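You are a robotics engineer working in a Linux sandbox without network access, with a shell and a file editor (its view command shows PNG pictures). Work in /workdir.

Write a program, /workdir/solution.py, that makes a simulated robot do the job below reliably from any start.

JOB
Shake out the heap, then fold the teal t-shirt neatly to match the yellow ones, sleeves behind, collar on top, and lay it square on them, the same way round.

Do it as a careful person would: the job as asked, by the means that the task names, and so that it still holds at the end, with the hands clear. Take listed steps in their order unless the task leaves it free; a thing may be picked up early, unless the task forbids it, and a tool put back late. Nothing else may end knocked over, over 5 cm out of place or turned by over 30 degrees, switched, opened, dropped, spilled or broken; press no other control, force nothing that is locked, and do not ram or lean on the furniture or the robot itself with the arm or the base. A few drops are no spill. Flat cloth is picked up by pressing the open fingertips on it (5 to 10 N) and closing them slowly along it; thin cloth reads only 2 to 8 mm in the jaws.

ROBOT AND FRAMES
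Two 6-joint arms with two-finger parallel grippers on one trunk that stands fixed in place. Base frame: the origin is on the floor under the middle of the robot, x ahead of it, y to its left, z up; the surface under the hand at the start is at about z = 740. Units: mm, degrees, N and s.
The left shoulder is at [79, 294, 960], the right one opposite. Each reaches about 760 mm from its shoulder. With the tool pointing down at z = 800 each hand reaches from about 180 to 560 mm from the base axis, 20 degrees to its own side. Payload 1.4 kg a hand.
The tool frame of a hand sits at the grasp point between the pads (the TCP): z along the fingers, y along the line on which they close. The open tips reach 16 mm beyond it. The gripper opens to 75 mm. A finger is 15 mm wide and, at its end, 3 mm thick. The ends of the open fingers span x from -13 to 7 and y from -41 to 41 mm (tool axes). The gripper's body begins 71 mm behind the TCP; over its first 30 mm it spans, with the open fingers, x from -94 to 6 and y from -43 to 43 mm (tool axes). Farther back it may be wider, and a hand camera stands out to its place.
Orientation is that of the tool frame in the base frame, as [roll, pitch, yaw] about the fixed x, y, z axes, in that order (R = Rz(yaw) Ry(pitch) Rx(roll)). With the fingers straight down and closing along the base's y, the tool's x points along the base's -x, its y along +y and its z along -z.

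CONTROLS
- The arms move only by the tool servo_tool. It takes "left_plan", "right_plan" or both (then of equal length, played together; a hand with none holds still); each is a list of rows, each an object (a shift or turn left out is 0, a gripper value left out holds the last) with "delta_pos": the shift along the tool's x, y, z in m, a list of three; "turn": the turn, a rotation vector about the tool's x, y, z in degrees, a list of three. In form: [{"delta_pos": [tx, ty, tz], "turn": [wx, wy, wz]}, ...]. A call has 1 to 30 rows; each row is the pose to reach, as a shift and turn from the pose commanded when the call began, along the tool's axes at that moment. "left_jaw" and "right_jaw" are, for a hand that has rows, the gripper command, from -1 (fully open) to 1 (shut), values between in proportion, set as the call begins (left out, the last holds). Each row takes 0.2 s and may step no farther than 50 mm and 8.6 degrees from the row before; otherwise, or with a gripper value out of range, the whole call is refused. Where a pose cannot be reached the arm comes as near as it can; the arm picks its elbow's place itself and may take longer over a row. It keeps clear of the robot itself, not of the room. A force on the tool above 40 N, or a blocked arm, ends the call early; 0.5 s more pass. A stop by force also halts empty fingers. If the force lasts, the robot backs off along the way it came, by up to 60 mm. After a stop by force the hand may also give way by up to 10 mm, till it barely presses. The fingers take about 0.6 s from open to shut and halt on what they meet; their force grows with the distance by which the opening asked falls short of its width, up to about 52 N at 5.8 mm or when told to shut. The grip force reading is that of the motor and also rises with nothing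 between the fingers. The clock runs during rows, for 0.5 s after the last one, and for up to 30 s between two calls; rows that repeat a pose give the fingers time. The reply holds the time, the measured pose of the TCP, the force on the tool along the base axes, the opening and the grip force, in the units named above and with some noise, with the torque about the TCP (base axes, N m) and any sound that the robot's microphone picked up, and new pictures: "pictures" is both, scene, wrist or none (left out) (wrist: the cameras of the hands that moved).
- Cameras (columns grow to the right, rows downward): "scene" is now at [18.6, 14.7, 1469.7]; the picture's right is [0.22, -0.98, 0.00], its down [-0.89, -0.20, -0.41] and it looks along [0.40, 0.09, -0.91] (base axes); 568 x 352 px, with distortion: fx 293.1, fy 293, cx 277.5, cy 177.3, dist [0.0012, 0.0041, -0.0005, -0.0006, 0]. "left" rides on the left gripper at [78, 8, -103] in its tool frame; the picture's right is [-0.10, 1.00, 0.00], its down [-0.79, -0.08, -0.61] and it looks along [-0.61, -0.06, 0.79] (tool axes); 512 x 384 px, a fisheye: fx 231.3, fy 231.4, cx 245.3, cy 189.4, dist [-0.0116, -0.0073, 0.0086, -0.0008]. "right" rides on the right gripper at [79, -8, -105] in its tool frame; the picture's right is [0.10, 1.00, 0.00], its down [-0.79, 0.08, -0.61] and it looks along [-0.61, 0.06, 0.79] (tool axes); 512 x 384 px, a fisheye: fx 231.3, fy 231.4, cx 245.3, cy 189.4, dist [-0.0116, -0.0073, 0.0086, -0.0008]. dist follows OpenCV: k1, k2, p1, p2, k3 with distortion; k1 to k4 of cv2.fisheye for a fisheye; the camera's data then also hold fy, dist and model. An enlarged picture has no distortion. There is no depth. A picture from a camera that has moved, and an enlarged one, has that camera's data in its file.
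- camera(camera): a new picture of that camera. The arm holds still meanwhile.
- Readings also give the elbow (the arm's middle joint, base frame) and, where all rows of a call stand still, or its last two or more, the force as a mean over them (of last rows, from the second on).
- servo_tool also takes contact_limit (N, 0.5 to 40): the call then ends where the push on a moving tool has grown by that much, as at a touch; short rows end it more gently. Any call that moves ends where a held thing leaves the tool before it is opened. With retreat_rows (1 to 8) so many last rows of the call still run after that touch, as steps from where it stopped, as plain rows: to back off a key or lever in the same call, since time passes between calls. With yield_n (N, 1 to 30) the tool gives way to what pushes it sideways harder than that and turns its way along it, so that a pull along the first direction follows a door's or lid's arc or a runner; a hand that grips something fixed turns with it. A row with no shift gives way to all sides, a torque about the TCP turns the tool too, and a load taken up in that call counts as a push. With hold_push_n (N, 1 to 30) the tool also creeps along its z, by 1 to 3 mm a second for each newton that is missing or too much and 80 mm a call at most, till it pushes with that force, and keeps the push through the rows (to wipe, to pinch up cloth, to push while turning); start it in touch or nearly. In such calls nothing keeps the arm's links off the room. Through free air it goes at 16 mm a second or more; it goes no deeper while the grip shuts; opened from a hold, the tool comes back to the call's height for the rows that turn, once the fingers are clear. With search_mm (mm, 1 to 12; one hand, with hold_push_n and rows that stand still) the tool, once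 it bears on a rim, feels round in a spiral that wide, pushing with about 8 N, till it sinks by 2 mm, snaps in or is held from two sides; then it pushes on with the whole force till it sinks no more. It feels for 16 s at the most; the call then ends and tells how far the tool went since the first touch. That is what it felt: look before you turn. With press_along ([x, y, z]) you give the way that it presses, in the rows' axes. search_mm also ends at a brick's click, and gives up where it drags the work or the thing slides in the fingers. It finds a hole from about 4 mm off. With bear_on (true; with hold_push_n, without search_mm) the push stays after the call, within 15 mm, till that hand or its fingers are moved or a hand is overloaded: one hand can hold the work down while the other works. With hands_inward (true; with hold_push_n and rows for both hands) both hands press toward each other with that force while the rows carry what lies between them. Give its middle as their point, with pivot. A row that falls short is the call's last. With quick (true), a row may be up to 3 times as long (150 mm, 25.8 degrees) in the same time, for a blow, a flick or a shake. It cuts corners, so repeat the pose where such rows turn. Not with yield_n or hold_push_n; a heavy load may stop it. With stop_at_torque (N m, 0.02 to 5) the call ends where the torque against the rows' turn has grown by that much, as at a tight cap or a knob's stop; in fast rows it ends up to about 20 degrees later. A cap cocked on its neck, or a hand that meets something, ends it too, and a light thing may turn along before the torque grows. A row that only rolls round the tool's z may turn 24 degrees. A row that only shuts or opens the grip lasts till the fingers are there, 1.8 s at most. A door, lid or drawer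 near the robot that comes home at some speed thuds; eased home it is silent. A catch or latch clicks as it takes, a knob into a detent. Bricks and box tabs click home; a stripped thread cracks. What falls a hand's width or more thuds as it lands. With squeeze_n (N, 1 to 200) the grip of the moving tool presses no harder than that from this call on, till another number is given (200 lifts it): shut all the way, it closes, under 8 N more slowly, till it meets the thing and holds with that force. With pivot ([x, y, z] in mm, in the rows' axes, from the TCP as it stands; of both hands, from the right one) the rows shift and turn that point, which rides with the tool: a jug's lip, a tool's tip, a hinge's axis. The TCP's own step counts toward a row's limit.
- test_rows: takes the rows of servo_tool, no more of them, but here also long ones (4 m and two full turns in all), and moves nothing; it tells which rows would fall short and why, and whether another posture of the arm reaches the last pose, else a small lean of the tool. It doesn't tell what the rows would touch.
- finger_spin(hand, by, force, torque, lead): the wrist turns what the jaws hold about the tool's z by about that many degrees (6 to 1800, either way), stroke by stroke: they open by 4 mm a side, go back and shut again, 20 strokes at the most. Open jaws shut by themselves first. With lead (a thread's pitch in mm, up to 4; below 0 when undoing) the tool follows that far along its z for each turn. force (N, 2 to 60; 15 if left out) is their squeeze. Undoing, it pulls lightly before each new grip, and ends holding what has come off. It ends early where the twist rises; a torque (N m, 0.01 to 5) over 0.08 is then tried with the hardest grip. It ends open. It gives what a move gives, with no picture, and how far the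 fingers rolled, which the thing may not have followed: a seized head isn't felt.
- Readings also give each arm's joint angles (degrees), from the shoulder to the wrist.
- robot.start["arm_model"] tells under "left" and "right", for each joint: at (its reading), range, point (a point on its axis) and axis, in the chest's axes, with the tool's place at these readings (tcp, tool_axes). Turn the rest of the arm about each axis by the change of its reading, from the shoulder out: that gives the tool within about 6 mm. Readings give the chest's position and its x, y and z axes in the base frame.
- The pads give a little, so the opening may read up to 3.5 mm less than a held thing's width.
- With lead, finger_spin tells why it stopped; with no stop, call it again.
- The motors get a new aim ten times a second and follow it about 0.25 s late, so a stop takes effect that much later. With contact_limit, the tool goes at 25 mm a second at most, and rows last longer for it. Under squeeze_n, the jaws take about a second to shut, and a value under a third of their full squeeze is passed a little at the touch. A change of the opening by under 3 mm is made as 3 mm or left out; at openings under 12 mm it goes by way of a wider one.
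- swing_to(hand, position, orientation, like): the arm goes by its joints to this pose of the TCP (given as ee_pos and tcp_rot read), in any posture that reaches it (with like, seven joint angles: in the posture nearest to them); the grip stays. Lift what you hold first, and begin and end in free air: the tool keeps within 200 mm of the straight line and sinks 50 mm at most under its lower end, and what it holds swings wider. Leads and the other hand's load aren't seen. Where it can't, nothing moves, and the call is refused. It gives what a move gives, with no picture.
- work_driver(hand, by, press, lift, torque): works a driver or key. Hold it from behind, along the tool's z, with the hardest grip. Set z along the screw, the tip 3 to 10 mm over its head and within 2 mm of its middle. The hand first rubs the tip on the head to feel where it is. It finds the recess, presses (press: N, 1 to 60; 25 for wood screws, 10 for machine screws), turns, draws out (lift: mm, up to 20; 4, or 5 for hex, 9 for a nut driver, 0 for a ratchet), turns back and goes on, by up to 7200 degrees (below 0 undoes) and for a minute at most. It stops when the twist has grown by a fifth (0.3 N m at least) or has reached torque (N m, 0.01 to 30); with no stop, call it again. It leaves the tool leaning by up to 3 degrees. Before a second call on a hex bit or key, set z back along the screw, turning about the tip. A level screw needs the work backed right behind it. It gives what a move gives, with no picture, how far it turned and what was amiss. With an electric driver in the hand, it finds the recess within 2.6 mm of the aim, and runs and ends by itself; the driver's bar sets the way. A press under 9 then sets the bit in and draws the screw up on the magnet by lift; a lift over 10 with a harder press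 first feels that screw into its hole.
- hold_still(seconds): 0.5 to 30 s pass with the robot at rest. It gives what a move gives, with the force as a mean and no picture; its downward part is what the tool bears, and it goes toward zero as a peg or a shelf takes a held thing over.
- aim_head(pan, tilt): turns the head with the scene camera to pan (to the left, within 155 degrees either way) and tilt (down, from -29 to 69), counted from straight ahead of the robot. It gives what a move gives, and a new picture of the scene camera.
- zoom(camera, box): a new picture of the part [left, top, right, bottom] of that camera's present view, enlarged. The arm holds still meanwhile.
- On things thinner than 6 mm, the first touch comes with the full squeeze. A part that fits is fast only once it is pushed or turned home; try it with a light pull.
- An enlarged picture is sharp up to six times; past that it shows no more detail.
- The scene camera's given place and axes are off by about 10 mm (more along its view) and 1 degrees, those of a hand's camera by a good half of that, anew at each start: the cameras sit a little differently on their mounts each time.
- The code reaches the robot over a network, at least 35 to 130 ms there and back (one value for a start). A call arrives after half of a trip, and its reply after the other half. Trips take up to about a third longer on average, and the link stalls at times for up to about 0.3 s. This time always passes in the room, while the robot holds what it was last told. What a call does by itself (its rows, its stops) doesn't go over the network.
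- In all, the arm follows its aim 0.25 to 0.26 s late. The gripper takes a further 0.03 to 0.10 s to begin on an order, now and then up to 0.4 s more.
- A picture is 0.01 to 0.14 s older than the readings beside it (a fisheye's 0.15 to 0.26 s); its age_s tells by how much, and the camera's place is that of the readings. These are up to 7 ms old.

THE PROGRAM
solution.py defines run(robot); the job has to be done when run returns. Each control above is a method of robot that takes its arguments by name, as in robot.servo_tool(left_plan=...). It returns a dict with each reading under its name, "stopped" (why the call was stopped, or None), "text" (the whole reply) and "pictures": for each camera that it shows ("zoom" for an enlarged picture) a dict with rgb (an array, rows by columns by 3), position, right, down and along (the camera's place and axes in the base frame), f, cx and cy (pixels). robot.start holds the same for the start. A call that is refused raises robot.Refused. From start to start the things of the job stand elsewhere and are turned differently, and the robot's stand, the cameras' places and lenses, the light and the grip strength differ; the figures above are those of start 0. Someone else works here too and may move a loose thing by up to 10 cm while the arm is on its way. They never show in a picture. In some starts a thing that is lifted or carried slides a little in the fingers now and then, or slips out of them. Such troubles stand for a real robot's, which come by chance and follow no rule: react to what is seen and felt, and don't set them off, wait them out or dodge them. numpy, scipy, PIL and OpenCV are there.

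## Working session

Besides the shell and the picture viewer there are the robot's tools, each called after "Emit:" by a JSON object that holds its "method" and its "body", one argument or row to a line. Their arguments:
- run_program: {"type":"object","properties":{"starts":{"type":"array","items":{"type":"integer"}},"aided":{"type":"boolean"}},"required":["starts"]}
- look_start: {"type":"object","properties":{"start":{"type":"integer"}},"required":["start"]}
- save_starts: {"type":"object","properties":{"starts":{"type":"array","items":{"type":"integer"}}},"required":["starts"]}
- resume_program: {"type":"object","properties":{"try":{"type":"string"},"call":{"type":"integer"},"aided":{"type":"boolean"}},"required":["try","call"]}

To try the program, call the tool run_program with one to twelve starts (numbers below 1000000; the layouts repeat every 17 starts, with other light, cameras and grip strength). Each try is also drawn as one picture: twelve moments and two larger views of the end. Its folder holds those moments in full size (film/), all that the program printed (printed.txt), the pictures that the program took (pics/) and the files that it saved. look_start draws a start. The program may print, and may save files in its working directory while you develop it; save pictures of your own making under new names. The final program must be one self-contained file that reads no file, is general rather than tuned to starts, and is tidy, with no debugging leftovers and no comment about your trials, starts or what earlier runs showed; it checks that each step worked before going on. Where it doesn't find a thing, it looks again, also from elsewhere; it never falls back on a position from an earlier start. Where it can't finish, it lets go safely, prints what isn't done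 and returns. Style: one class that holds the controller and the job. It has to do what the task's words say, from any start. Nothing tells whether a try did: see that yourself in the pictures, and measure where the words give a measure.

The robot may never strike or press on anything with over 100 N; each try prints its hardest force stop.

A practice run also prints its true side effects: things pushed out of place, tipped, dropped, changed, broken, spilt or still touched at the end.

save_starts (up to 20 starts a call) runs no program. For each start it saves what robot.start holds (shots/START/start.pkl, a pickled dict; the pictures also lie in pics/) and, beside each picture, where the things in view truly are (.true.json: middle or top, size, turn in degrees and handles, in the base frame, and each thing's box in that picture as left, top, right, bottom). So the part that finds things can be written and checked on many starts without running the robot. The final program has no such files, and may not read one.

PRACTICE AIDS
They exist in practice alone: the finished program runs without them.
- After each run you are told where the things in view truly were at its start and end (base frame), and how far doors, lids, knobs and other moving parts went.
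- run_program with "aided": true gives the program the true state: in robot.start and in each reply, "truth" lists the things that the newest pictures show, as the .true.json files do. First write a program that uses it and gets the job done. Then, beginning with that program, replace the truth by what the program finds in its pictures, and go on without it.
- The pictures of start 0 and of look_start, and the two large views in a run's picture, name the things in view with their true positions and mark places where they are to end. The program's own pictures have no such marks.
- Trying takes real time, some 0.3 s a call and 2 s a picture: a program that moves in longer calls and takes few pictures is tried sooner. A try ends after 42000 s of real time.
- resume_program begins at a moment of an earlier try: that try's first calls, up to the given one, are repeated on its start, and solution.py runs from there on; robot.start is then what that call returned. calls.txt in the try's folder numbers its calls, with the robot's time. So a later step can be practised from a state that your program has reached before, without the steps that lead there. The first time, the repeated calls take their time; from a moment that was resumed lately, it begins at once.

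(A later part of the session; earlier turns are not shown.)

```bash
cd /workdir/f; cat a_base.py b_motion.py
```

```text
"""Shake out the teal t-shirt, fold it like the yellow ones and lay it on them.

Every fold is made by pinching the cloth at the crease, letting it hang and laying it down again.
The shirt is first halved across the waist. The yellow pile is then slid to where both hands reach it,
the shirt is laid on it with both sides tucked under, and the pile is pushed back to its place.
Lengths are in mm and angles in degrees.
"""
import re
from contextlib import suppress

import cv2
import numpy as np
from scipy import ndimage
from scipy.optimize import least_squares
from scipy.spatial.transform import Rotation

HANDS = ("left", "right")
SIDE = {"left": 1, "right": -1}
OTHER = {"left": "right", "right": "left"}
TABLE = 740.0
UP = np.array([0.0, 0.0, 1.0])
AHEAD = np.array([400.0, 80.0])

# The robot's own build: fingertip in the tool frame, base plate, arm links, balls that cover a hand.
TIP = np.array([-3.0, 0.0, 16.0])
SHOULDER = {hand: np.array([60.0, 300.0 * SIDE[hand], 960.0]) for hand in HANDS}
PLATE_BACK, PLATE_FRONT, PLATE_HALF, PLATE_TOP = -78.6, 163.6, 434.1, 856.5
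UPPER_ARM, FOREARM, ELBOW_SET, WRIST_LINK = 264.0, 245.0, 60.0, 74.0
JOINT_GIVE = np.degrees(1 / np.array([80e3, 80e3, 80e3, 40e3, 30e3, 30e3]))  # per N mm
JOINT_PLAY = np.array([0.7, 0.7, 0.7, 2.0, 2.0, 2.0])  # how far the joints may lie from their readings
JOINT_LAGS = np.array([[-0.3, -1.9, -1.4, -1.1, -0.75, -0.8], [0.2, 1.2, 0.9, 1.0, 0.75, 0.8]])  # by friction, each way
HAND_BALLS = np.array(
    [[-44, 0, -115, 32], [78, 0, -103, 22], [44, 0, -116, 12], [0, -22, 0, 6], [0, 22, 0, 6],
     [-28, -25, -40, 12], [-28, 25, -40, 12]]
    + [[x, y, -88, 18] for x in (-76, -44, -12) for y in (-28, 28)], float)
RADII, FIRST_WRIST_BALL = np.r_[[42] * 3, [33] * 9, [36] * 2, HAND_BALLS[:, 3]], 12
YAWS, TILTS, ROLLS = np.arange(-180, 180, 10.0), np.arange(-40, 66, 5.0), np.arange(-60, 61, 10.0)

# The t-shirt's pattern: u runs from the hem to the collar, v across it.
HALF_PATTERN = np.array([[0, 166.5], [262.6, 166.6], [247.8, 203.9], [336.7, 259.9], [348.1, 250.5],
                         [400.2, 159.1], [437.5, 66.2], [449, 54.3], [437.9, 36.8], [432.6, 0]])
PATTERN = np.vstack([HALF_PATTERN, HALF_PATTERN[-2::-1] * [1, -1]])
PRINT = np.array([[279.6, 17.2], [300.7, -23.7], [245.0, 54.3], [243.0, -53.7]])  # the moon and the stars
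MOON_AREA = 2200.0
MIDDLE, AREA = np.array([215.0, 0.0]), cv2.contourArea(PATTERN.astype(np.float32))
HEM_GRIP, WAIST_GRIP, SHOULDER_GRIP = np.array([[20.0, 147.0], [222.0, 150.0], [390.0, 135.0]])

# The outline of a folded t-shirt on the pile about its middle, and half its length and width.
HALF_PILE = np.array([[-114, 70], [-100, 83], [0, 89], [75, 91], [86, 80], [89, 62], [98, 50], [90, 25], [88, 0.0]])
PILE = np.vstack([HALF_PILE, HALF_PILE[-2::-1] * [1, -1]])
PILE_HALF = np.array([114.5, 94.5])
CLOTH, PILE_HEIGHT, STACK_HEIGHT = 2.0, 42.0, 52.0  # heights of the open shirt, the pile, and the shirt's rim on it

# The outline (across, down) of the shirt when it hangs from one point.
CONE = np.array([[0, 0], [60, 150], [90, 300], [100, 450], [0, 555], [-100, 450], [-90, 300], [-60, 150]], float)
# The way of the grips over the pile: to its left, over its top, and how much of the twist and the lead is left.
TO_AND_FRO = [(110, 330, 1), (88, 280, 1), (-30, 221, 1), (-150, 180, 1), (-102, 158, 0.9), (-40, 126, 0.6),
              (12, 86, 0.3), (52, 40, 0.1), (74, 10, 0)]
TWIST, LAST_TWIST, LEAD, STRETCH = 17, 3, -17, 2.5
SIDE_CREASE, FAR_GRIP, SHOULDER_LINE = 100, 400, 427  # v of the side creases, u of the far grip and the far edge
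MOST_SLANT, MOST_BEND = 7, 0.33  # of a push: against the side that it bears on, and its turn per mm
MOST_LIFTS, LIFTS_TO_REFOLD, MOST_GOES = 32, 8, 10

# The grid on which the table is seen from above.
CELL = 1.5
MAP = np.stack(np.meshgrid(np.arange(100, 820, CELL), np.arange(-480, 800, CELL), indexing="ij"), -1)


def unit(angle):
    return np.stack([np.cos(np.radians(angle)), np.sin(np.radians(angle))], -1)


def heading(vector):
    return np.degrees(np.arctan2(vector[..., 1], vector[..., 0]))


def length_of(vector):
    return np.linalg.norm(vector, axis=-1)


def wrap(angle, period=360.0):
    return (angle + period / 2) % period - period / 2


def axes_of(angle):
    return np.stack([unit(angle), unit(angle + 90)], 1)


def at(xy, height):
    """The points that lie so high over the table."""
    xy = np.asarray(xy, float)
    return np.concatenate([xy, np.full((*xy.shape[:-1], 1), TABLE + height)], -1)


def to_base(pose, points):
    """Pattern coordinates to the base frame. A pose is the middle's x and y, the heading and two stretches (%)."""
    return (np.asarray(points, float) - MIDDLE) * (1 + pose[3:] / 100) @ axes_of(pose[2]).T + pose[:2]


def to_pattern(pose, points):
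    return to_own(pose, points) / (1 + pose[3:] / 100) + MIDDLE


def to_own(pose, points):
    return (np.asarray(points, float) - pose[:2]) @ axes_of(pose[2])


def amiss(pile, goal):
    """How far a pile's place and heading are from a goal, in one figure."""
    return np.hypot(length_of(pile[..., :2] - goal[:2]), 1.6 * wrap(pile[..., 2] - goal[2]))


def cramped(pile):
    """How far the robot's base plate reaches into the room that a t-shirt on the pile needs."""
    edge = PLATE_FRONT + 1j * (PLATE_HALF - np.arange(0, 200, 40))
    own = (edge - (pile[..., :2] @ [1, 1j])[..., None]) * np.exp(-1j * np.radians(pile[..., 2:]))
    return np.minimum(PILE_HALF[0] + 14 - np.abs(own.real), PILE_HALF[1] + 25 - np.abs(own.imag)).max(-1).clip(0)


def pushed(pile, push):
    """Where a push takes the pile. A push is its direction in the pile's axes, its slant, length and turn."""
    side, slant, length, turn = np.moveaxis(push, -1, 0)
    shift = unit(pile[..., 2] + side + slant + turn / 2) * length[..., None]
    return pile + np.stack(np.broadcast_arrays(shift[..., 0], shift[..., 1], turn), -1)


def outside(polygon, points):
    """How far points lie outside a clockwise polygon; below zero inside."""
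    edges = np.roll(polygon, -1, 0) - polygon
    offsets = points[:, None] - polygon
    share = np.clip((offsets * edges).sum(-1) / (edges * edges).sum(-1), 0, 1)
    distance = length_of(offsets - share[..., None] * edges).min(1)
    above = offsets[..., 1] > 0
    cross = edges[:, 0] * offsets[..., 1] - edges[:, 1] * offsets[..., 0]
    crossings = (above != np.roll(above, -1, 1)) & ((cross > 0) == above)
    return np.where(crossings.sum(1) % 2, -distance, distance)


def along_outline(polygon, spacing):
    ends = zip(polygon, np.roll(polygon, -1, 0))
    return np.vstack([np.linspace(a, b, max(round(length_of(b - a) / spacing), 1), endpoint=False) for a, b in ends])


def orient(yaw=0.0, tilt=0.0, roll=0.0):
    """Fingers down, their tips leaning by tilt toward yaw. Without roll they close level."""
    angles = np.stack(np.broadcast_arrays(yaw, -np.asarray(tilt, float), roll), -1)
    return Rotation.from_euler("ZYX", angles, degrees=True).as_matrix() @ np.diag([-1.0, 1.0, -1.0])


def posture(hand, tip, rot):
    """For many hand orientations: the room left to the joints' ends, balls that cover the arm, the joints' axes."""
    tcp, x, z, base = tip - rot @ TIP, rot[..., 0], rot[..., 2], SHOULDER[hand]
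    wrist = tcp - 44.0 * x - 166.3 * z
    out = (wrist - base) * [1, 1, 0] / length_of((wrist - base)[:, :2])[:, None]

    def link(angle):
        return out * np.sin(angle)[:, None] + UP * np.cos(angle)[:, None]

    pitch = np.arctan2((z * out).sum(1), z[:, 2]) % (2 * np.pi)
    fourth = wrist - WRIST_LINK * link(pitch)
    shoulder = base + 20.0 * out
    ahead, height = ((fourth - shoulder) * out).sum(1), fourth[:, 2] - base[2]
    span, fore = np.hypot(ahead, height), np.hypot(FOREARM, ELBOW_SET)
    bend = np.arccos(np.clip((span**2 - UPPER_ARM**2 - fore**2) / (2 * UPPER_ARM * fore), -1, 1))
    q2 = np.arctan2(ahead, height) - np.arctan2(fore * np.sin(bend), UPPER_ARM + fore * np.cos(bend))
    q3 = bend + np.arctan2(ELBOW_SET, FOREARM)
    level, under = np.cross(UP, out), link(pitch + np.pi / 2)
    q5 = np.arcsin(np.clip((z * level).sum(1), -1, 1))
    q6 = np.arctan2((np.cross(under, x) * z).sum(1), (under * x).sum(1))
    joints = np.degrees([q2, q3, pitch - q2 - q3, q5, q6])
    room = np.min([(UPPER_ARM + fore - 7 - span) / 2, 100 - np.abs(joints[0] - 15), 172 - joints[1],
                   87 - np.abs(joints[2]), 82 - np.abs(joints[3]), 110 - np.abs(joints[4])], axis=0)
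    elbow = shoulder + UPPER_ARM * link(q2)
    balls = [shoulder + (elbow - shoulder) * s for s in (0.6, 0.8, 1.0)]
    bracket = elbow + ELBOW_SET * link(q2 + q3 - np.pi / 2)
    balls += [bracket + (fourth - bracket) * s for s in (0.05, 0.25, 0.45)]
    balls += [elbow + (fourth - elbow) * s for s in np.linspace(0.16, 1, 6)]
    balls += [wrist, wrist - 60.0 * under]
    on_hand = tcp[:, None] + np.einsum("nij,kj->nki", rot, HAND_BALLS[:, :3])
    axes = [(base, UP), (shoulder, level), (elbow, level), (fourth, level), (wrist, under), (wrist, z)]
    return room, np.concatenate([np.stack(balls, 1), on_hand], 1), axes


def jacobian(hand, tip, rot):
    """How the fingertips shift and turn for one degree of each joint."""
    axes = posture(hand, tip, rot[None])[2]
    return np.stack([np.append(np.radians(np.cross(axis, tip - point)), axis) for point, axis in axes], 1)


def with_joints_turned(hand, pose, angles):
    motion = jacobian(hand, *pose) @ angles
    return pose[0] + motion[:3], Rotation.from_rotvec(motion[3:], degrees=True).as_matrix() @ pose[1]


def joint_turns(hand, start, end):
    """The turns of the joints that lead from one pose to another close by."""
    motion = np.r_[end[0] - start[0], Rotation.from_matrix(end[1] @ start[1].T).as_rotvec(degrees=True)]
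    return np.linalg.lstsq(jacobian(hand, *start), motion, rcond=None)[0]


def way(tip, yaw, yaw_play=None, tilt=0.0, tilt_play=25.0, roll_play=25.0, period=180.0, roll=0.0):
    """A point of a fingertip's track, with the wished orientation and how far it may stray.

    yaw is the direction of the ridge of cloth between the fingers, either way round.
    """
    def wish(yaws, tilts, rolls):
        lean = roll * np.where(np.abs(yaws) < 90, 1, -1)
        cost = ((tilts - tilt) / tilt_play) ** 2 + ((rolls - lean) / roll_play) ** 2
        return cost if yaw_play is None else cost + (wrap(yaws, period) / yaw_play) ** 2

    return np.asarray(tip, float), yaw, wish


def part(poses, start, stop):
    return {hand: route[start:stop] for hand, route in poses.items()}


def mounted(picture, mount):
    """The picture with its camera's true place and axes; mount is the camera's error on its mount."""
    axes = np.stack([picture["right"], picture["down"], picture["along"]], 1)
    return picture | {"eye": picture["position"] + axes @ mount[3:],
                      "axes": axes @ Rotation.from_rotvec(mount[:3], degrees=True).as_matrix()}


def project(view, points):
    x, y, z = np.moveaxis((np.asarray(points, float) - view["eye"]) @ view["axes"], -1, 0)
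    k = view.get("dist")
    if view.get("model") == "fisheye":
        r = np.hypot(x, y) + 1e-9
        t = np.arctan2(r, z)
        gain = t * np.polyval([k[3], k[2], k[1], k[0], 1], t * t) / r
        x, y = x * gain, y * gain
    else:
        x, y = x / np.maximum(z, 1), y / np.maximum(z, 1)
        if k is not None:
            r = np.minimum(x * x + y * y, 4)
            gain = np.polyval([k[4], k[1], k[0], 1], r)
            x, y = (x * gain + 2 * k[2] * x * y + k[3] * (r + 2 * x * x),
                    y * gain + 2 * k[3] * x * y + k[2] * (r + 2 * y * y))
    return np.stack([view["f"] * x + view["cx"], view.get("fy", view["f"]) * y + view["cy"]], -1)


def sample(view, points):
    """The colours seen at a grid of points; black outside the picture."""
    pixels = project(view, points).astype(np.float32)
    return cv2.remap(view["rgb"], pixels[..., 0], pixels[..., 1], cv2.INTER_LINEAR)


def fisheye_rays(view, pixels):
    """The directions in which a hand's camera sees these pixels."""
    angles = np.linspace(0, 1.5, 150)
    flat = (pixels - np.array([view["cx"], view["cy"]])) / [view["f"], view["fy"]]
    radius = length_of(flat) + 1e-9
    angle = np.interp(radius, angles * np.polyval([*view["dist"][::-1], 1], angles**2), angles)
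    return np.c_[flat * (np.sin(angle) / radius)[:, None], np.cos(angle)] @ view["axes"].T


def teal(rgb):
    colour = cv2.GaussianBlur(rgb.astype(np.float32), (0, 0), 0.7) + 4
    return ((colour[..., 1] + colour[..., 2]) / 2 - colour[..., 0]) / colour.mean(-1) > 0.35


def yellow(rgb):
    red, green, blue = np.moveaxis(cv2.GaussianBlur(rgb.astype(np.float32), (0, 0), 0.7) + 4, -1, 0)
    return (green > 1.7 * blue) & (red > green) & (red < 1.7 * green) & (red > 40)


def largest(mask):
    count, labels, stats, _ = cv2.connectedComponentsWithStats(mask.astype(np.uint8))
    return labels == 1 + stats[1:, cv2.CC_STAT_AREA].argmax() if count > 1 else np.zeros(mask.shape, bool)


def area_of(cells):
    return cells.sum() * CELL**2


def rim_of(cells, hidden):
    """The points of a patch's outline on the map, but for those where it runs out of sight."""
    contours = cv2.findContours(cells.astype(np.uint8), cv2.RETR_EXTERNAL, cv2.CHAIN_APPROX_NONE)[0]
    rim = max(contours, key=len)[::3, 0, ::-1]
    return MAP[tuple(rim[~ndimage.binary_dilation(hidden, iterations=4)[tuple(rim.T)]].T)]


def read_map(values, points):
    cells = np.moveaxis((np.asarray(points) - MAP[0, 0]) / CELL, -1, 0)
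    return ndimage.map_coordinates(values, cells, order=1, mode="nearest")


class ShirtFolder:
    """The controller and the job. A step that goes wrong raises RuntimeError, and the job takes it up anew."""

    def __init__(self, robot):
        self.robot = robot
        self.reply = robot.start
        self.command = {hand: self.measured(hand) for hand in HANDS}
        self.adrift = set()  # hands whose last command was cut short
        self.holding = set()
        self.offsets = {hand: np.zeros(6) for hand in HANDS}  # where the joints are against their readings
        self.lags = JOINT_LAGS  # of the left arm, as last felt
        self.mounts = {camera: np.zeros(6) for camera in ("scene", *HANDS)}
        self.head = mounted(robot.start["pictures"]["scene"], self.mounts["scene"])
        self.table_axes, self.table_near, self.table_far, self.table_right = np.eye(2), 170.0, 620.0, -100.0
        self.rim_distance = None  # how far each cell of the map lay outside the cloth when it was last seen
        self.bare = self.hidden = None  # the cells that were then seen to be free of it, and those out of sight
        self.stack = None  # the outline of the t-shirt about the pile's middle, once it lies there
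        self.pile = self.home = None  # the pile's x, y and heading, now and where it belongs
        self.let_go_at = np.zeros(2)
        self.lifts = 0
        self.faults = ["the t-shirt is not folded"]

    # ------------------------------------------------------------------ motion

    def measured(self, hand):
        rot = Rotation.from_euler("xyz", self.reply[hand + "_tcp_rot"], degrees=True).as_matrix()
        return np.array(self.reply[hand + "_ee_pos"], float) + rot @ TIP, rot

    def error(self, hand, tip, rot):
        """How far the fingertips truly lie from where the arm reads them in this pose."""
        return jacobian(hand, tip, rot)[:3] @ self.offsets[hand]

    def as_read(self, hand, poses):
        return [(tip - self.error(hand, tip, rot), rot) for tip, rot in poses]

    def give(self, hand, force):
        """The shift and turn that must be commanded beyond a touch for the soft arm to press down so hard."""
        model = jacobian(hand, *self.measured(hand))
        motion = model @ (JOINT_GIVE * np.degrees(model[2]) * -force)
        return motion[:3], Rotation.from_rotvec(motion[3:], degrees=True).as_matrix()

    def rows(self, hand, poses):
        tip, rot = self.command[hand]
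        return [{"delta_pos": (rot.T @ (p - r @ TIP - tip + rot @ TIP) / 1000).tolist(),
                 "turn": Rotation.from_matrix(rot.T @ r).as_rotvec(degrees=True).tolist()} for p, r in poses]

    def play(self, paths, opening=None, **options):
        """Send one pose a row; fails where an arm was stopped or fell well short."""
        done, count = 0, len(next(iter(paths.values())))
        while done < count:
            call, last = dict(options), min(done + 30, count)
            for hand, poses in paths.items():
                call[hand + "_plan"] = self.rows(hand, poses[done:last])
                if opening is not None:
                    call[hand + "_jaw"] = 1 - min(opening, 75) / 37.5
            self.reply = self.robot.servo_tool(**call)
            stopped, text = self.reply["stopped"], self.reply["text"]
            if stopped or "out of reach" in text:
                self.adrift.update(paths)
                short = re.findall(r"out of reach.*?row (\d+).*?short by ([\d.]+) mm and ([\d.]+) deg", text)
                if stopped or not short or max(float(value) for found in short for value in found[1:]) > 15:
                    self.command.update({hand: self.measured(hand) for hand in paths})
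                    raise RuntimeError(stopped or "a hand could not reach its place")
                last = done + int(short[0][0])
            self.command.update({hand: poses[last - 1] for hand, poses in paths.items()})
            done = last

    def move(self, routes, step=46.0, rest=0, **options):
        """Take the hands together through their poses, in rows of at most step mm."""
        paths, last = {hand: [] for hand in routes}, {hand: self.command[hand] for hand in routes}
        for goals in zip(*routes.values()):
            goals = dict(zip(routes, goals))
            turns = {hand: Rotation.from_matrix(goals[hand][1] @ last[hand][1].T).as_rotvec() for hand in routes}
            count = 1
            for hand in routes:
                angle = length_of(turns[hand])
                reach = length_of(goals[hand][0] - last[hand][0]) + 16.5 * angle
                count = max(count, int(np.ceil(max(reach / step, np.degrees(angle) / 8.2))))
            for hand in routes:
                tip, rot = last[hand]
                for share in np.arange(1, count + 1) / count:
                    turn = Rotation.from_rotvec(turns[hand] * share).as_matrix()
                    paths[hand].append((tip + (goals[hand][0] - tip) * share, turn @ rot))
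            last = goals
        self.play({hand: paths[hand] + [last[hand]] * rest for hand in routes}, **options)

    def glide(self, goal):
        """Take the left fingertips exactly to a pose: each joint's command leads by the lag that friction causes."""
        start, goal = self.measured("left"), with_joints_turned("left", goal, -self.offsets["left"])
        forward = (1 + np.tanh(joint_turns("left", start, goal) / 0.3)) / 2
        lead = self.lags[0] * (1 - forward) + self.lags[1] * forward
        self.move({"left": [with_joints_turned("left", pose, lead) for pose in (start, goal)]}, step=16)
        end = self.measured("left")
        felt = np.clip(joint_turns("left", end, self.command["left"]), JOINT_LAGS - 0.8, JOINT_LAGS + 0.8)
        self.lags = np.where(joint_turns("left", start, end) * [[-1], [1]] > 0.5, felt, self.lags)

    def jaws(self, hands, opening, **options):
        self.play({hand: [self.command[hand]] for hand in hands}, opening, **options)

    def holds(self, hand):
        return 1.4 < self.reply[hand + "_width"] < 28

    def shadows(self, hand, tip, rot, height):
        """The discs, at a height over the table, that an arm hides from the head: their middles and radii."""
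        eye, balls = self.head["eye"], posture(hand, tip, rot[None])[1][0]
        scale = (eye[2] - TABLE - height) / np.maximum(eye[2] - balls[:, 2], 50)
        return eye[:2] + (balls[:, :2] - eye[:2]) * scale[:, None], RADII * scale

    def resting_place(self, hand, watched=None):
        """Where the hand waits: aside, or wherever its arm hides the least of a watched spot from the head."""
        places = [(310, 490 * SIDE[hand], 970)]
        if watched is None or hand == "right":
            return np.array(places[0], float)
        places += [(250, 570, 980), (350, 200, 990), (330, 80, 990), (280, -20, 960)]

        def hides(place):
            middles, radii = self.shadows(hand, place, orient(heading(place - SHOULDER[hand]), 15), PILE_HEIGHT)
            return np.maximum(170 - length_of(middles - watched) + radii, 0).sum()

        return min(np.array(places, float), key=hides)

    def rest_track(self, hand, tip, yaw, watched=None):
        """From tip out to the hand's resting place."""
        place = self.resting_place(hand, watched)
        middle = np.r_[max((tip[0] + place[0]) / 2, 280), (tip[1] + place[1]) / 2, max(tip[2], 920)]
        return [way(middle, yaw, tilt=15), way(place, yaw, tilt=15)]

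    def park(self, watched=None, hands=HANDS):
        """Lift the hands and take them aside, and take up exact commands again after a stop."""
        tracks = {}
        for hand in hands:
            tip = self.command[hand][0]
            if length_of(self.resting_place(hand, watched) - tip) > 25:
                lifted = np.r_[max(tip[0], 215), tip[1], max(tip[2], min(tip[2] + 100, 900))]
                tracks[hand] = [way(lifted, 0), *self.rest_track(hand, tip, 0, watched)]
        if tracks:
            self.move(self.plan(tracks)[0])
        for hand in sorted(self.adrift.intersection(hands)):
            tip, rot = self.command[hand]
            angles = Rotation.from_matrix(rot).as_euler("xyz", degrees=True).tolist()
            self.adrift.discard(hand)
            self.reply = self.robot.swing_to(hand=hand, position=(tip - rot @ TIP).tolist(), orientation=angles)

    # ------------------------------------------------------------------ planning

    def clearance(self, balls):
        """How far each posture keeps from the table, the wall, the side counter and the robot's base."""
        (x, y, z), radii = np.moveaxis(balls[:, FIRST_WRIST_BALL:], -1, 0), RADII[FIRST_WRIST_BALL:]
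        plate = np.hypot(np.maximum(x - PLATE_FRONT, 0), np.maximum(z - PLATE_TOP, 0))
        column = np.hypot(np.hypot(x - 60, np.abs(y) - 300), np.maximum(z - 980, 0)) - 68
        depth = balls[..., :2] @ self.table_axes[:, 0]
        counter = np.max([depth[:, FIRST_WRIST_BALL:] - self.table_near, 380 - y, z - 925], axis=0)
        floor = np.where(radii > 15, z - TABLE, np.inf)
        near = (np.min([plate, column, counter, floor], axis=0) - radii).min(1)
        return np.minimum(near, (self.table_far + 5 - depth - RADII).min(1))

    def plan(self, tracks):
        """Choose the hands' orientations along tracks of way() points; returns the poses and a cost.

        A dynamic programme over a grid of orientations keeps each hand near its wishes, within
        reach and clear of the room; the hands are planned in turn to keep clear of each other.
        """
        grid = np.stack(np.meshgrid(YAWS, TILTS, ROLLS, indexing="ij"), -1)
        shape, grid = grid.shape[:3], grid.reshape(-1, 3)
        rots = orient(*grid.T)
        steps = [(wrap(angles[:, None] - angles) / 14) ** 2 for angles in (YAWS, TILTS, ROLLS)]
        layers = {hand: [] for hand in tracks}
        for hand, track in tracks.items():
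            for tip, yaw, wish in track:
                keep = np.nonzero(wish(*grid.T) < 60)[0]
                rot = Rotation.from_euler("z", yaw, degrees=True).as_matrix() @ rots[keep]
                room, balls, _ = posture(hand, tip, rot)
                cost = wish(*grid[keep].T) + 20 * np.maximum(2 - room, 0) + 0.3 * np.maximum(7 - room, 0)
                if not layers[hand]:
                    turn = np.arccos(np.clip(((rot * self.command[hand][1]).sum((1, 2)) - 1) / 2, -1, 1))
                    cost += (np.degrees(turn) / 20) ** 2
                good = cost < cost.min() + 120
                keep, rot, balls, cost = keep[good], rot[good], balls[good], cost[good]
                cost += 4 * np.maximum(10 - self.clearance(balls), 0)
                layers[hand].append((keep, rot, balls.astype(np.float32), cost))

        def solve(hand, others, weight):
            total, history = np.zeros(shape), []
            for (keep, _, balls, cost), other in zip(layers[hand], others):
                for axis, step in enumerate(steps):
                    total = np.moveaxis((np.moveaxis(total, axis, -1)[..., None] + step).min(-2), -1, axis)
                here = total.ravel()[keep] + cost
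                live = np.nonzero(here < here.min() + 150)[0]
                if other is not None:
                    flat = balls[live].reshape(-1, 3)
                    square = (flat**2).sum(1)[:, None] + (other**2).sum(1) - 2 * flat @ other.T
                    gap = (np.sqrt(np.maximum(square, 0)) - RADII).min(1).reshape(len(live), -1) - RADII
                    here[live] += weight * np.maximum(30 - gap.min(1), 0)
                total = np.full(shape, 1e9)
                total.ravel()[keep[live]] = here[live]
                history.append(total.ravel())
            picks = [history[-1].argmin()]
            for earlier in history[-2::-1]:
                i, j, k = np.unravel_index(picks[0], shape)
                change = steps[0][i][:, None, None] + steps[1][j][:, None] + steps[2][k]
                picks.insert(0, (earlier + change.ravel()).argmin())
            return [np.searchsorted(layer[0], pick) for layer, pick in zip(layers[hand], picks)], history[-1].min()

        count = len(next(iter(tracks.values())))
        bodies = {hand: [None if hand in tracks else posture(hand, tip, rot[None])[1][0]] * count
                  for hand, (tip, rot) in self.command.items()}
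        poses, costs = {}, {}
        for weight in (0.1, 0.6, 3.0) if len(tracks) > 1 else (3.0,):
            for hand in tracks:
                picks, costs[hand] = solve(hand, bodies[OTHER[hand]], weight)
                bodies[hand] = [layer[2][i] for layer, i in zip(layers[hand], picks)]
                poses[hand] = [(point[0], layer[1][i]) for point, layer, i in zip(tracks[hand], layers[hand], picks)]
        return poses, sum(costs.values())

    def approach(self, hand, track):
        """The track with three points before it that lead down to its first."""
        first, yaw, wish = track[0]
        over = np.r_[max(first[0], 215), first[1], first[2] + 100]
        middle = np.maximum((self.command[hand][0] + over) / 2, [260, -np.inf, 900])
        return [way(middle, yaw, tilt=10), way(over, yaw), (first + 40 * UP, yaw, wish), *track]

    def retreat(self, hand, track):
        """The track with three points after it that lead up and aside."""
        last, yaw, _ = track[-1]
        clear = np.r_[max(last[0], 215), last[1], last[2] + 70]
        return [*track, way(clear, yaw), *self.rest_track(hand, clear, yaw)]

    def plan_visit(self, tracks):
        return self.plan({hand: self.retreat(hand, self.approach(hand, track)) for hand, track in tracks.items()})
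```

```bash
cd /workdir/f; cat c_see.py
```

```text
    # ------------------------------------------------------------------ seeing

    def calibrate_head(self):
        """Find how the head camera sits on its mount from the edges of the robot's own base plate."""
        corners = np.array([[PLATE_FRONT, -PLATE_HALF, PLATE_TOP], [PLATE_FRONT, PLATE_HALF, PLATE_TOP],
                            [PLATE_BACK, PLATE_HALF, PLATE_TOP], [PLATE_BACK, -PLATE_HALF, PLATE_TOP]])
        sides = [(corners[i], corners[(i + 1) % 4], n) for i, n in enumerate((90, 40, 90, 40))]
        rim = np.vstack([np.linspace(a, b, n + 2)[1:-1] for a, b, n in sides])
        forward = np.vstack([np.tile((b - a) / length_of(b - a), (n, 1)) for a, b, n in sides])

        def edge_points(view, reach):
            pixels = project(view, rim)
            along = project(view, rim + forward) - pixels
            normal = along[:, ::-1] * [-1, 1] / length_of(along)[:, None]
            offsets = np.arange(-reach - 3, reach + 3.1, 0.25)
            probe = (pixels[:, None] + normal[:, None] * offsets[:, None]).astype(np.float32)
            green = cv2.GaussianBlur(view["rgb"][..., 1].astype(np.float32), (0, 0), 0.7)
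            line = cv2.remap(green, probe[..., 0], probe[..., 1], cv2.INTER_CUBIC, borderMode=cv2.BORDER_REPLICATE)
            rise = (line[:, 16:-8] - line[:, 8:-16]) * (line[:, 24:] > 1.5 * line[:, :-24] + 10)
            best = rise.argmax(1)
            found = pixels + normal * offsets[12 + best][:, None]
            good = (rise.max(1) > 12) & (best > 0) & (best < rise.shape[1] - 1)
            good &= ((found > 5) & (found < np.array(green.shape[::-1]) - 6)).all(1)
            return view, rim[good], found[good], normal[good]

        def misfit(mount, seen):
            gaps = [((project(mounted(view, mount), points) - found) * normal).sum(1)
                    for view, points, found, normal in seen]
            return np.concatenate(gaps + [0.3 * mount / [1, 1, 1, 10, 10, 15]])

        pictures = []
        for glances in (((-35, 64), (45, 64), (8, 69)), ((-60, 69), (70, 69), (0, 69))):
            for pan, tilt in glances:
                self.reply = self.robot.aim_head(pan=pan, tilt=tilt)
                pictures.append(self.reply["pictures"]["scene"])
            mount = np.zeros(6)
            for reach in (26, 12, 5, 2):
                seen = [edge_points(mounted(picture, mount), reach) for picture in pictures]
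                fit = least_squares(misfit, mount, args=(seen,), loss="cauchy", f_scale=reach / 6,
                                    x_scale=[1, 1, 1, 10, 10, 10])
                mount = fit.x
            if (np.abs(fit.fun) < 0.7).sum() >= 120:
                self.mounts["scene"], self.head = mount, mounted(pictures[-1], mount)
                return
        raise RuntimeError("the base plate was not seen well enough to calibrate the head camera")

    def calibrate_hand(self, hand):
        """Find how a hand's camera sits on its mount from where it sees the open fingertips."""
        picture, (tip, rot) = self.robot.camera(camera=hand)["pictures"][hand], self.measured(hand)
        half = self.reply[hand + "_width"] / 2 + 1.5
        corners = np.array([tip + rot @ [10.0, side * half, -1.0] for side in (-1, 1)])
        shade = np.log(picture["rgb"].max(-1).astype(np.float32) + 10)
        found = []
        for side, (u, v) in zip((-1, 1), project(mounted(picture, np.zeros(6)), corners).astype(int)):
            wedge = np.array([[-2, 0], [2, 0], [15, 18], [-4.5, 18]]) * [side, 1] + [16, 8]
            pattern = cv2.fillPoly(np.ones((25 * 4, 33 * 4), np.float32), [np.int32(wedge * 4 + 2)], 0)
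            pattern = cv2.GaussianBlur(cv2.resize(pattern, (33, 25), interpolation=cv2.INTER_AREA), (0, 0), 0.7)
            score = cv2.matchTemplate(shade[v - 45:v + 55, u - 50:u + 50], pattern, cv2.TM_CCOEFF_NORMED)
            if score.max() < 0.7:
                return
            peak = np.maximum(score - score.max() + 0.02, 0)
            found.append(np.array(ndimage.center_of_mass(peak))[::-1] + [u - 50 + 16, v - 45 + 8])

        def misfit(mount):
            gaps = project(mounted(picture, mount), corners) - found
            return np.r_[gaps.ravel(), 0.5 * mount / [0.6, 0.6, 0.6, 6, 6, 6]]

        fit = least_squares(misfit, np.zeros(6))
        if fit.cost < 4:
            self.mounts[hand] = fit.x

    def find_table(self):
        """The table's far, right and near edges, as offsets along its own axes."""
        depths, sides = np.arange(60.0, 860, 2), np.arange(-520.0, 560, 2)

        def slopes(angle):
            flat = np.stack(np.meshgrid(depths, sides, indexing="ij"), -1) @ axes_of(angle).T
            colour = sample(self.head, at(flat, 0)).astype(np.float32) + 1
            bare = (colour.min(-1) > 0.62 * colour.max(-1)) & (colour.max(-1) > 40) & (flat[..., 0] > 195)
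            bare = cv2.erode(bare.astype(np.uint8), np.ones((9, 9), np.uint8))
            gray = cv2.GaussianBlur(np.log(colour[..., 0]), (0, 0), 1.0)
            return bare, [np.clip(slope, -0.015, 0.015) * bare for slope in np.gradient(gray)]

        def far_edge(angle):
            darker = -slopes(angle)[1][0][:, sides > -200].mean(1) * (depths > 520)
            return darker.max(), angle, depths[darker.argmax()]

        angle = max(far_edge(a) for a in np.arange(-30, 31, 2.0))[1]
        _, angle, self.table_far = max(far_edge(a) for a in angle + np.arange(-1.5, 1.6, 0.5))
        self.table_axes, (bare, (deeper, leftward)) = axes_of(angle), slopes(angle)
        top = (depths > self.table_far - 380) & (depths < self.table_far - 10)
        self.table_right = sides[(leftward[top].mean(0) * (sides < 50)).argmax()]
        within = sides > self.table_right
        front = np.abs(deeper[:, within]).sum(1) / (bare[:, within].sum(1) + 60)
        front *= (depths < self.table_far - 480) & (depths > self.table_far - 540)
        self.table_near = depths[front.argmax()] if front.max() > 0.004 else self.table_far - 520

    def on_table(self):
        depth, side = np.moveaxis(MAP @ self.table_axes, -1, 0)
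        return (depth > self.table_near - 30) & (depth < self.table_far + 5) & (side > self.table_right - 60)

    def face(self, spot):
        """Turn the head to a spot on the table."""
        tilt = np.degrees(np.arctan2(self.head["eye"][2] - TABLE, length_of(spot)))
        self.reply = self.robot.aim_head(pan=round(heading(spot)), tilt=round(min(tilt + 4, 69)))
        self.head = mounted(self.reply["pictures"]["scene"], self.mounts["scene"])

    def cloth_cells(self, rgb):
        return ndimage.binary_fill_holes(largest(teal(rgb) & self.on_table()))

    def pile_cells(self, rgb):
        return ndimage.binary_fill_holes(largest(yellow(rgb) & self.on_table() & ~self.cloth_cells(rgb)))

    def search(self, name, cells_of, height, spot):
        """The cells of the map that show a thing; the head looks at the spot first, then all over the table."""
        for index, place in enumerate((spot, np.array([330.0, 520.0]), np.array([400.0, -200.0]))):
            if index:
                self.park(place)
            self.face(place)
            cells = cells_of(sample(self.head, at(MAP, height)))
            if area_of(cells) > 5000:
                return cells
        raise RuntimeError(f"the {name} is not in view")

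    def enlarge(self, points):
        """An enlarged picture from the head camera that shows these points."""
        pixels, size = project(self.head, points), np.array(self.head["rgb"].shape[1::-1])
        low, high = np.clip(pixels.min(0), 0, size - 20), np.clip(pixels.max(0), 20, size)
        reply = self.robot.zoom(camera="scene", box=[int(edge) for edge in (*low, *high)])
        return mounted(reply["pictures"]["zoom"], self.mounts["scene"])

    def hidden_cells(self, height):
        """The cells of the map that the base plate and the left arm hide from the head."""
        eye = self.head["eye"]
        over = MAP + (eye[:2] - MAP) * (PLATE_TOP - TABLE - height) / (eye[2] - TABLE - height)
        hidden = (over[..., 0] < PLATE_FRONT + 3) & (np.abs(over[..., 1]) < PLATE_HALF + 3)
        for middle, radius in zip(*self.shadows("left", *self.command["left"], height)):
            hidden |= length_of(MAP - middle) < radius
        return hidden

    def top_view(self, low, high, height):
        """The table between two corners as seen from above, on the map's grid, and which cells are hidden."""
        view = self.enlarge(at([(x, y) for x in (low[0], high[0]) for y in (low[1], high[1])], height))
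        rgb = sample(view, at(MAP, height))
        return rgb, self.hidden_cells(height) | (rgb.max(-1) == 0)

    def see_cloth(self, height=CLOTH, spot=AHEAD):
        """The teal cloth from above: its colours, its cells and the points of its visible outline."""
        rough = MAP[self.search("teal t-shirt", self.cloth_cells, height, spot)]
        if rough[:, 1].max() > 430:
            self.park(rough.mean(0))
            rough = MAP[self.search("teal t-shirt", self.cloth_cells, height, rough.mean(0))]
        rgb, hidden = self.top_view(rough.min(0) - 25, rough.max(0) + 25, height)
        cells = ndimage.binary_dilation(self.cloth_cells(rgb), np.ones((3, 3)))
        if area_of(cells & ~hidden) < 3000:
            raise RuntimeError("the teal t-shirt is hidden")
        self.rim_distance = CELL * (ndimage.distance_transform_edt(~cells) - ndimage.distance_transform_edt(cells))
        self.hidden = ndimage.binary_dilation(self.hidden_cells(height), iterations=4)
        self.bare = (self.rim_distance > 12) & self.on_table() & ~self.hidden
        return rgb, cells, rim_of(cells, hidden)

    @staticmethod
    def find_print(rgb, cells):
        """The pose of the shirt's chest by its print, and the marks that were seen (pattern, base); or None."""
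        inner = ndimage.binary_erosion(cells, iterations=3)
        moon = largest(yellow(rgb) & inner)
        if area_of(moon) < 0.5 * MOON_AREA:
            return None
        red = rgb[..., 0].astype(float)
        white = (red > 2.2 * np.median(red[inner]) + 15) & inner & ~ndimage.binary_dilation(moon, iterations=2)
        labels, count = ndimage.label(white)
        stars = np.array([MAP[labels == i].mean(0) for i in range(1, count + 1) if 45 < area_of(labels == i) < 450])
        centre, marks = MAP[moon].mean(0), None
        for star in stars:
            angle = heading(star - centre) - heading(PRINT[1] - PRINT[0])
            gaps = length_of((centre + (PRINT[1:] - PRINT[0]) @ axes_of(angle).T)[:, None] - stars)
            seen = gaps.min(1) < 14
            if seen[0] and seen.sum() > (1 if marks is None else len(marks[0]) - 1):
                marks = PRINT[np.r_[True, seen]], np.vstack([centre, stars[gaps.argmin(1)[seen]]])
        if marks is None:
            return None
        own, found = ((points - points.mean(0)) @ [1, 1j] for points in marks)
        angle = np.angle(np.vdot(own, found), deg=True)
        return np.r_[marks[1].mean(0) + axes_of(angle) @ (MIDDLE - marks[0].mean(0)), angle, 0, 0], marks

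    def match_outline(self):
        """The pose in which the most of the pattern's outline runs along the cloth's."""
        def features(distance):
            near = np.exp(-((distance / 12) ** 2)) / (4 * CELL)
            return np.dstack([*(near * slope for slope in np.gradient(distance)), 0.35 * (distance < 0)])

        cloth = np.pad(features(self.rim_distance[::4, ::4]), ((52, 52), (52, 52), (0, 0))).astype(np.float32)
        grid = np.stack(np.meshgrid(*[np.arange(-52, 53) * 4 * CELL] * 2, indexing="ij"), -1)
        matches = []
        for angle in range(-180, 180, 5):
            distance = outside(PATTERN, grid.reshape(-1, 2) @ axes_of(angle) + MIDDLE).reshape(grid.shape[:2])
            score = cv2.matchTemplate(cloth, features(distance).astype(np.float32), cv2.TM_CCORR)
            matches.append((score.max(), *MAP[::4, ::4].reshape(-1, 2)[score.argmax()], angle, 0, 0))
        return np.array(max(matches)[1:])

    @staticmethod
    def fit_shirt(rim, pose, marks=None, halved=False):
        """Fit the pattern to the outline and to the marks of the print.

        Returns the pose, how far each point of the outline lies outside the pattern and, for a
        halved shirt, the crease's u at the right and the left edge of the chest.
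        """
        own, found = np.zeros((2, 0, 2)) if marks is None else marks
        start = np.r_[pose, [np.percentile(to_pattern(pose, rim)[:, 0], 10)] * (2 if halved else 0)]

        def gaps(values):
            points = to_pattern(values[:5], rim)
            beyond = outside(PATTERN, points)
            if halved:
                crease = values[5] + (values[6] - values[5]) * (points[:, 1] / PILE_HALF[1] + 1) / 2
                beyond = np.maximum(beyond, crease - points[:, 0])
            return beyond

        def misfit(values, scale):
            return np.r_[np.arctan(gaps(values) / scale) * (40 / len(rim)) ** 0.5, values[3:5] / 2.5,
                         (to_base(values[:5], own) - found).ravel() / 4, (values[5:] - start[5:]) / 100]

        values = start
        for scale in (12.0, 4.0):
            values = least_squares(misfit, values, args=(scale,)).x
        return values[:5], gaps(values), values[5:]

    def locate(self, hand):
        """How the fingertips truly lie against their reading: a shift and a turn, or None if it can't be told.

        The cloth's outline in the hand's picture is matched to the head camera's last map of it.
        """
        view, tip = mounted(self.reply["pictures"][hand], self.mounts[hand]), self.measured(hand)[0]
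        cloth = ndimage.binary_fill_holes(ndimage.binary_opening(teal(view["rgb"]), np.ones((5, 5))))
        red = cv2.GaussianBlur(view["rgb"][..., 0].astype(np.float32), (0, 0), 0.8)
        rows, columns = (index[::3] for index in np.nonzero(cloth & ~ndimage.binary_erosion(cloth)))
        if len(rows) < 40:
            return None
        slopes = np.gradient(cv2.GaussianBlur(cloth.astype(np.float32), (0, 0), 2))
        inward = np.stack([slope[rows, columns] for slope in slopes[::-1]], 1)
        inward /= length_of(inward)[:, None] + 1e-6
        pixels, offsets = np.c_[columns, rows], np.arange(-3, 6.1, 0.5)
        probe = (pixels[:, None] - inward[:, None] * offsets[:, None]).astype(np.float32)
        line = cv2.remap(red, probe[..., 0], probe[..., 1], cv2.INTER_LINEAR)
        rise = np.maximum(np.gradient(line, axis=1), 0) ** 2 + 1e-6
        pixels = pixels - inward * ((rise * offsets).sum(1) / rise.sum(1))[:, None]
        rays = fisheye_rays(view, pixels[line[:, -1] > 1.5 * line[:, 0] + 25])
        rays = rays[rays[:, 2] < -0.25]
        if len(rays) < 40:
            return None

        def gaps(error):
            turn = Rotation.from_rotvec(error[3:], degrees=True)
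            eye, seen = tip + error[:3] + turn.apply(view["eye"] - tip), turn.apply(rays)
            reach = (TABLE + CLOTH - eye[2]) / np.minimum(seen[:, 2], -0.05)
            return read_map(self.rim_distance, eye[:2] + seen[:, :2] * reach[:, None]) / (1 + (reach / 300) ** 2)

        def misfit(error, scale):
            return np.r_[np.arctan(gaps(error) / scale) * (30 / len(rays)) ** 0.5, error / [7, 7, 4, 2.5, 2.5, 3]]

        error = np.zeros(6)
        for scale in (8.0, 3.0, 1.5):
            error = least_squares(misfit, error, args=(scale,), x_scale=[3, 3, 3, 1, 1, 1]).x
        return error if (np.abs(gaps(error)) < 2.5).mean() > 0.4 and length_of(error[:3]) < 30 else None
```

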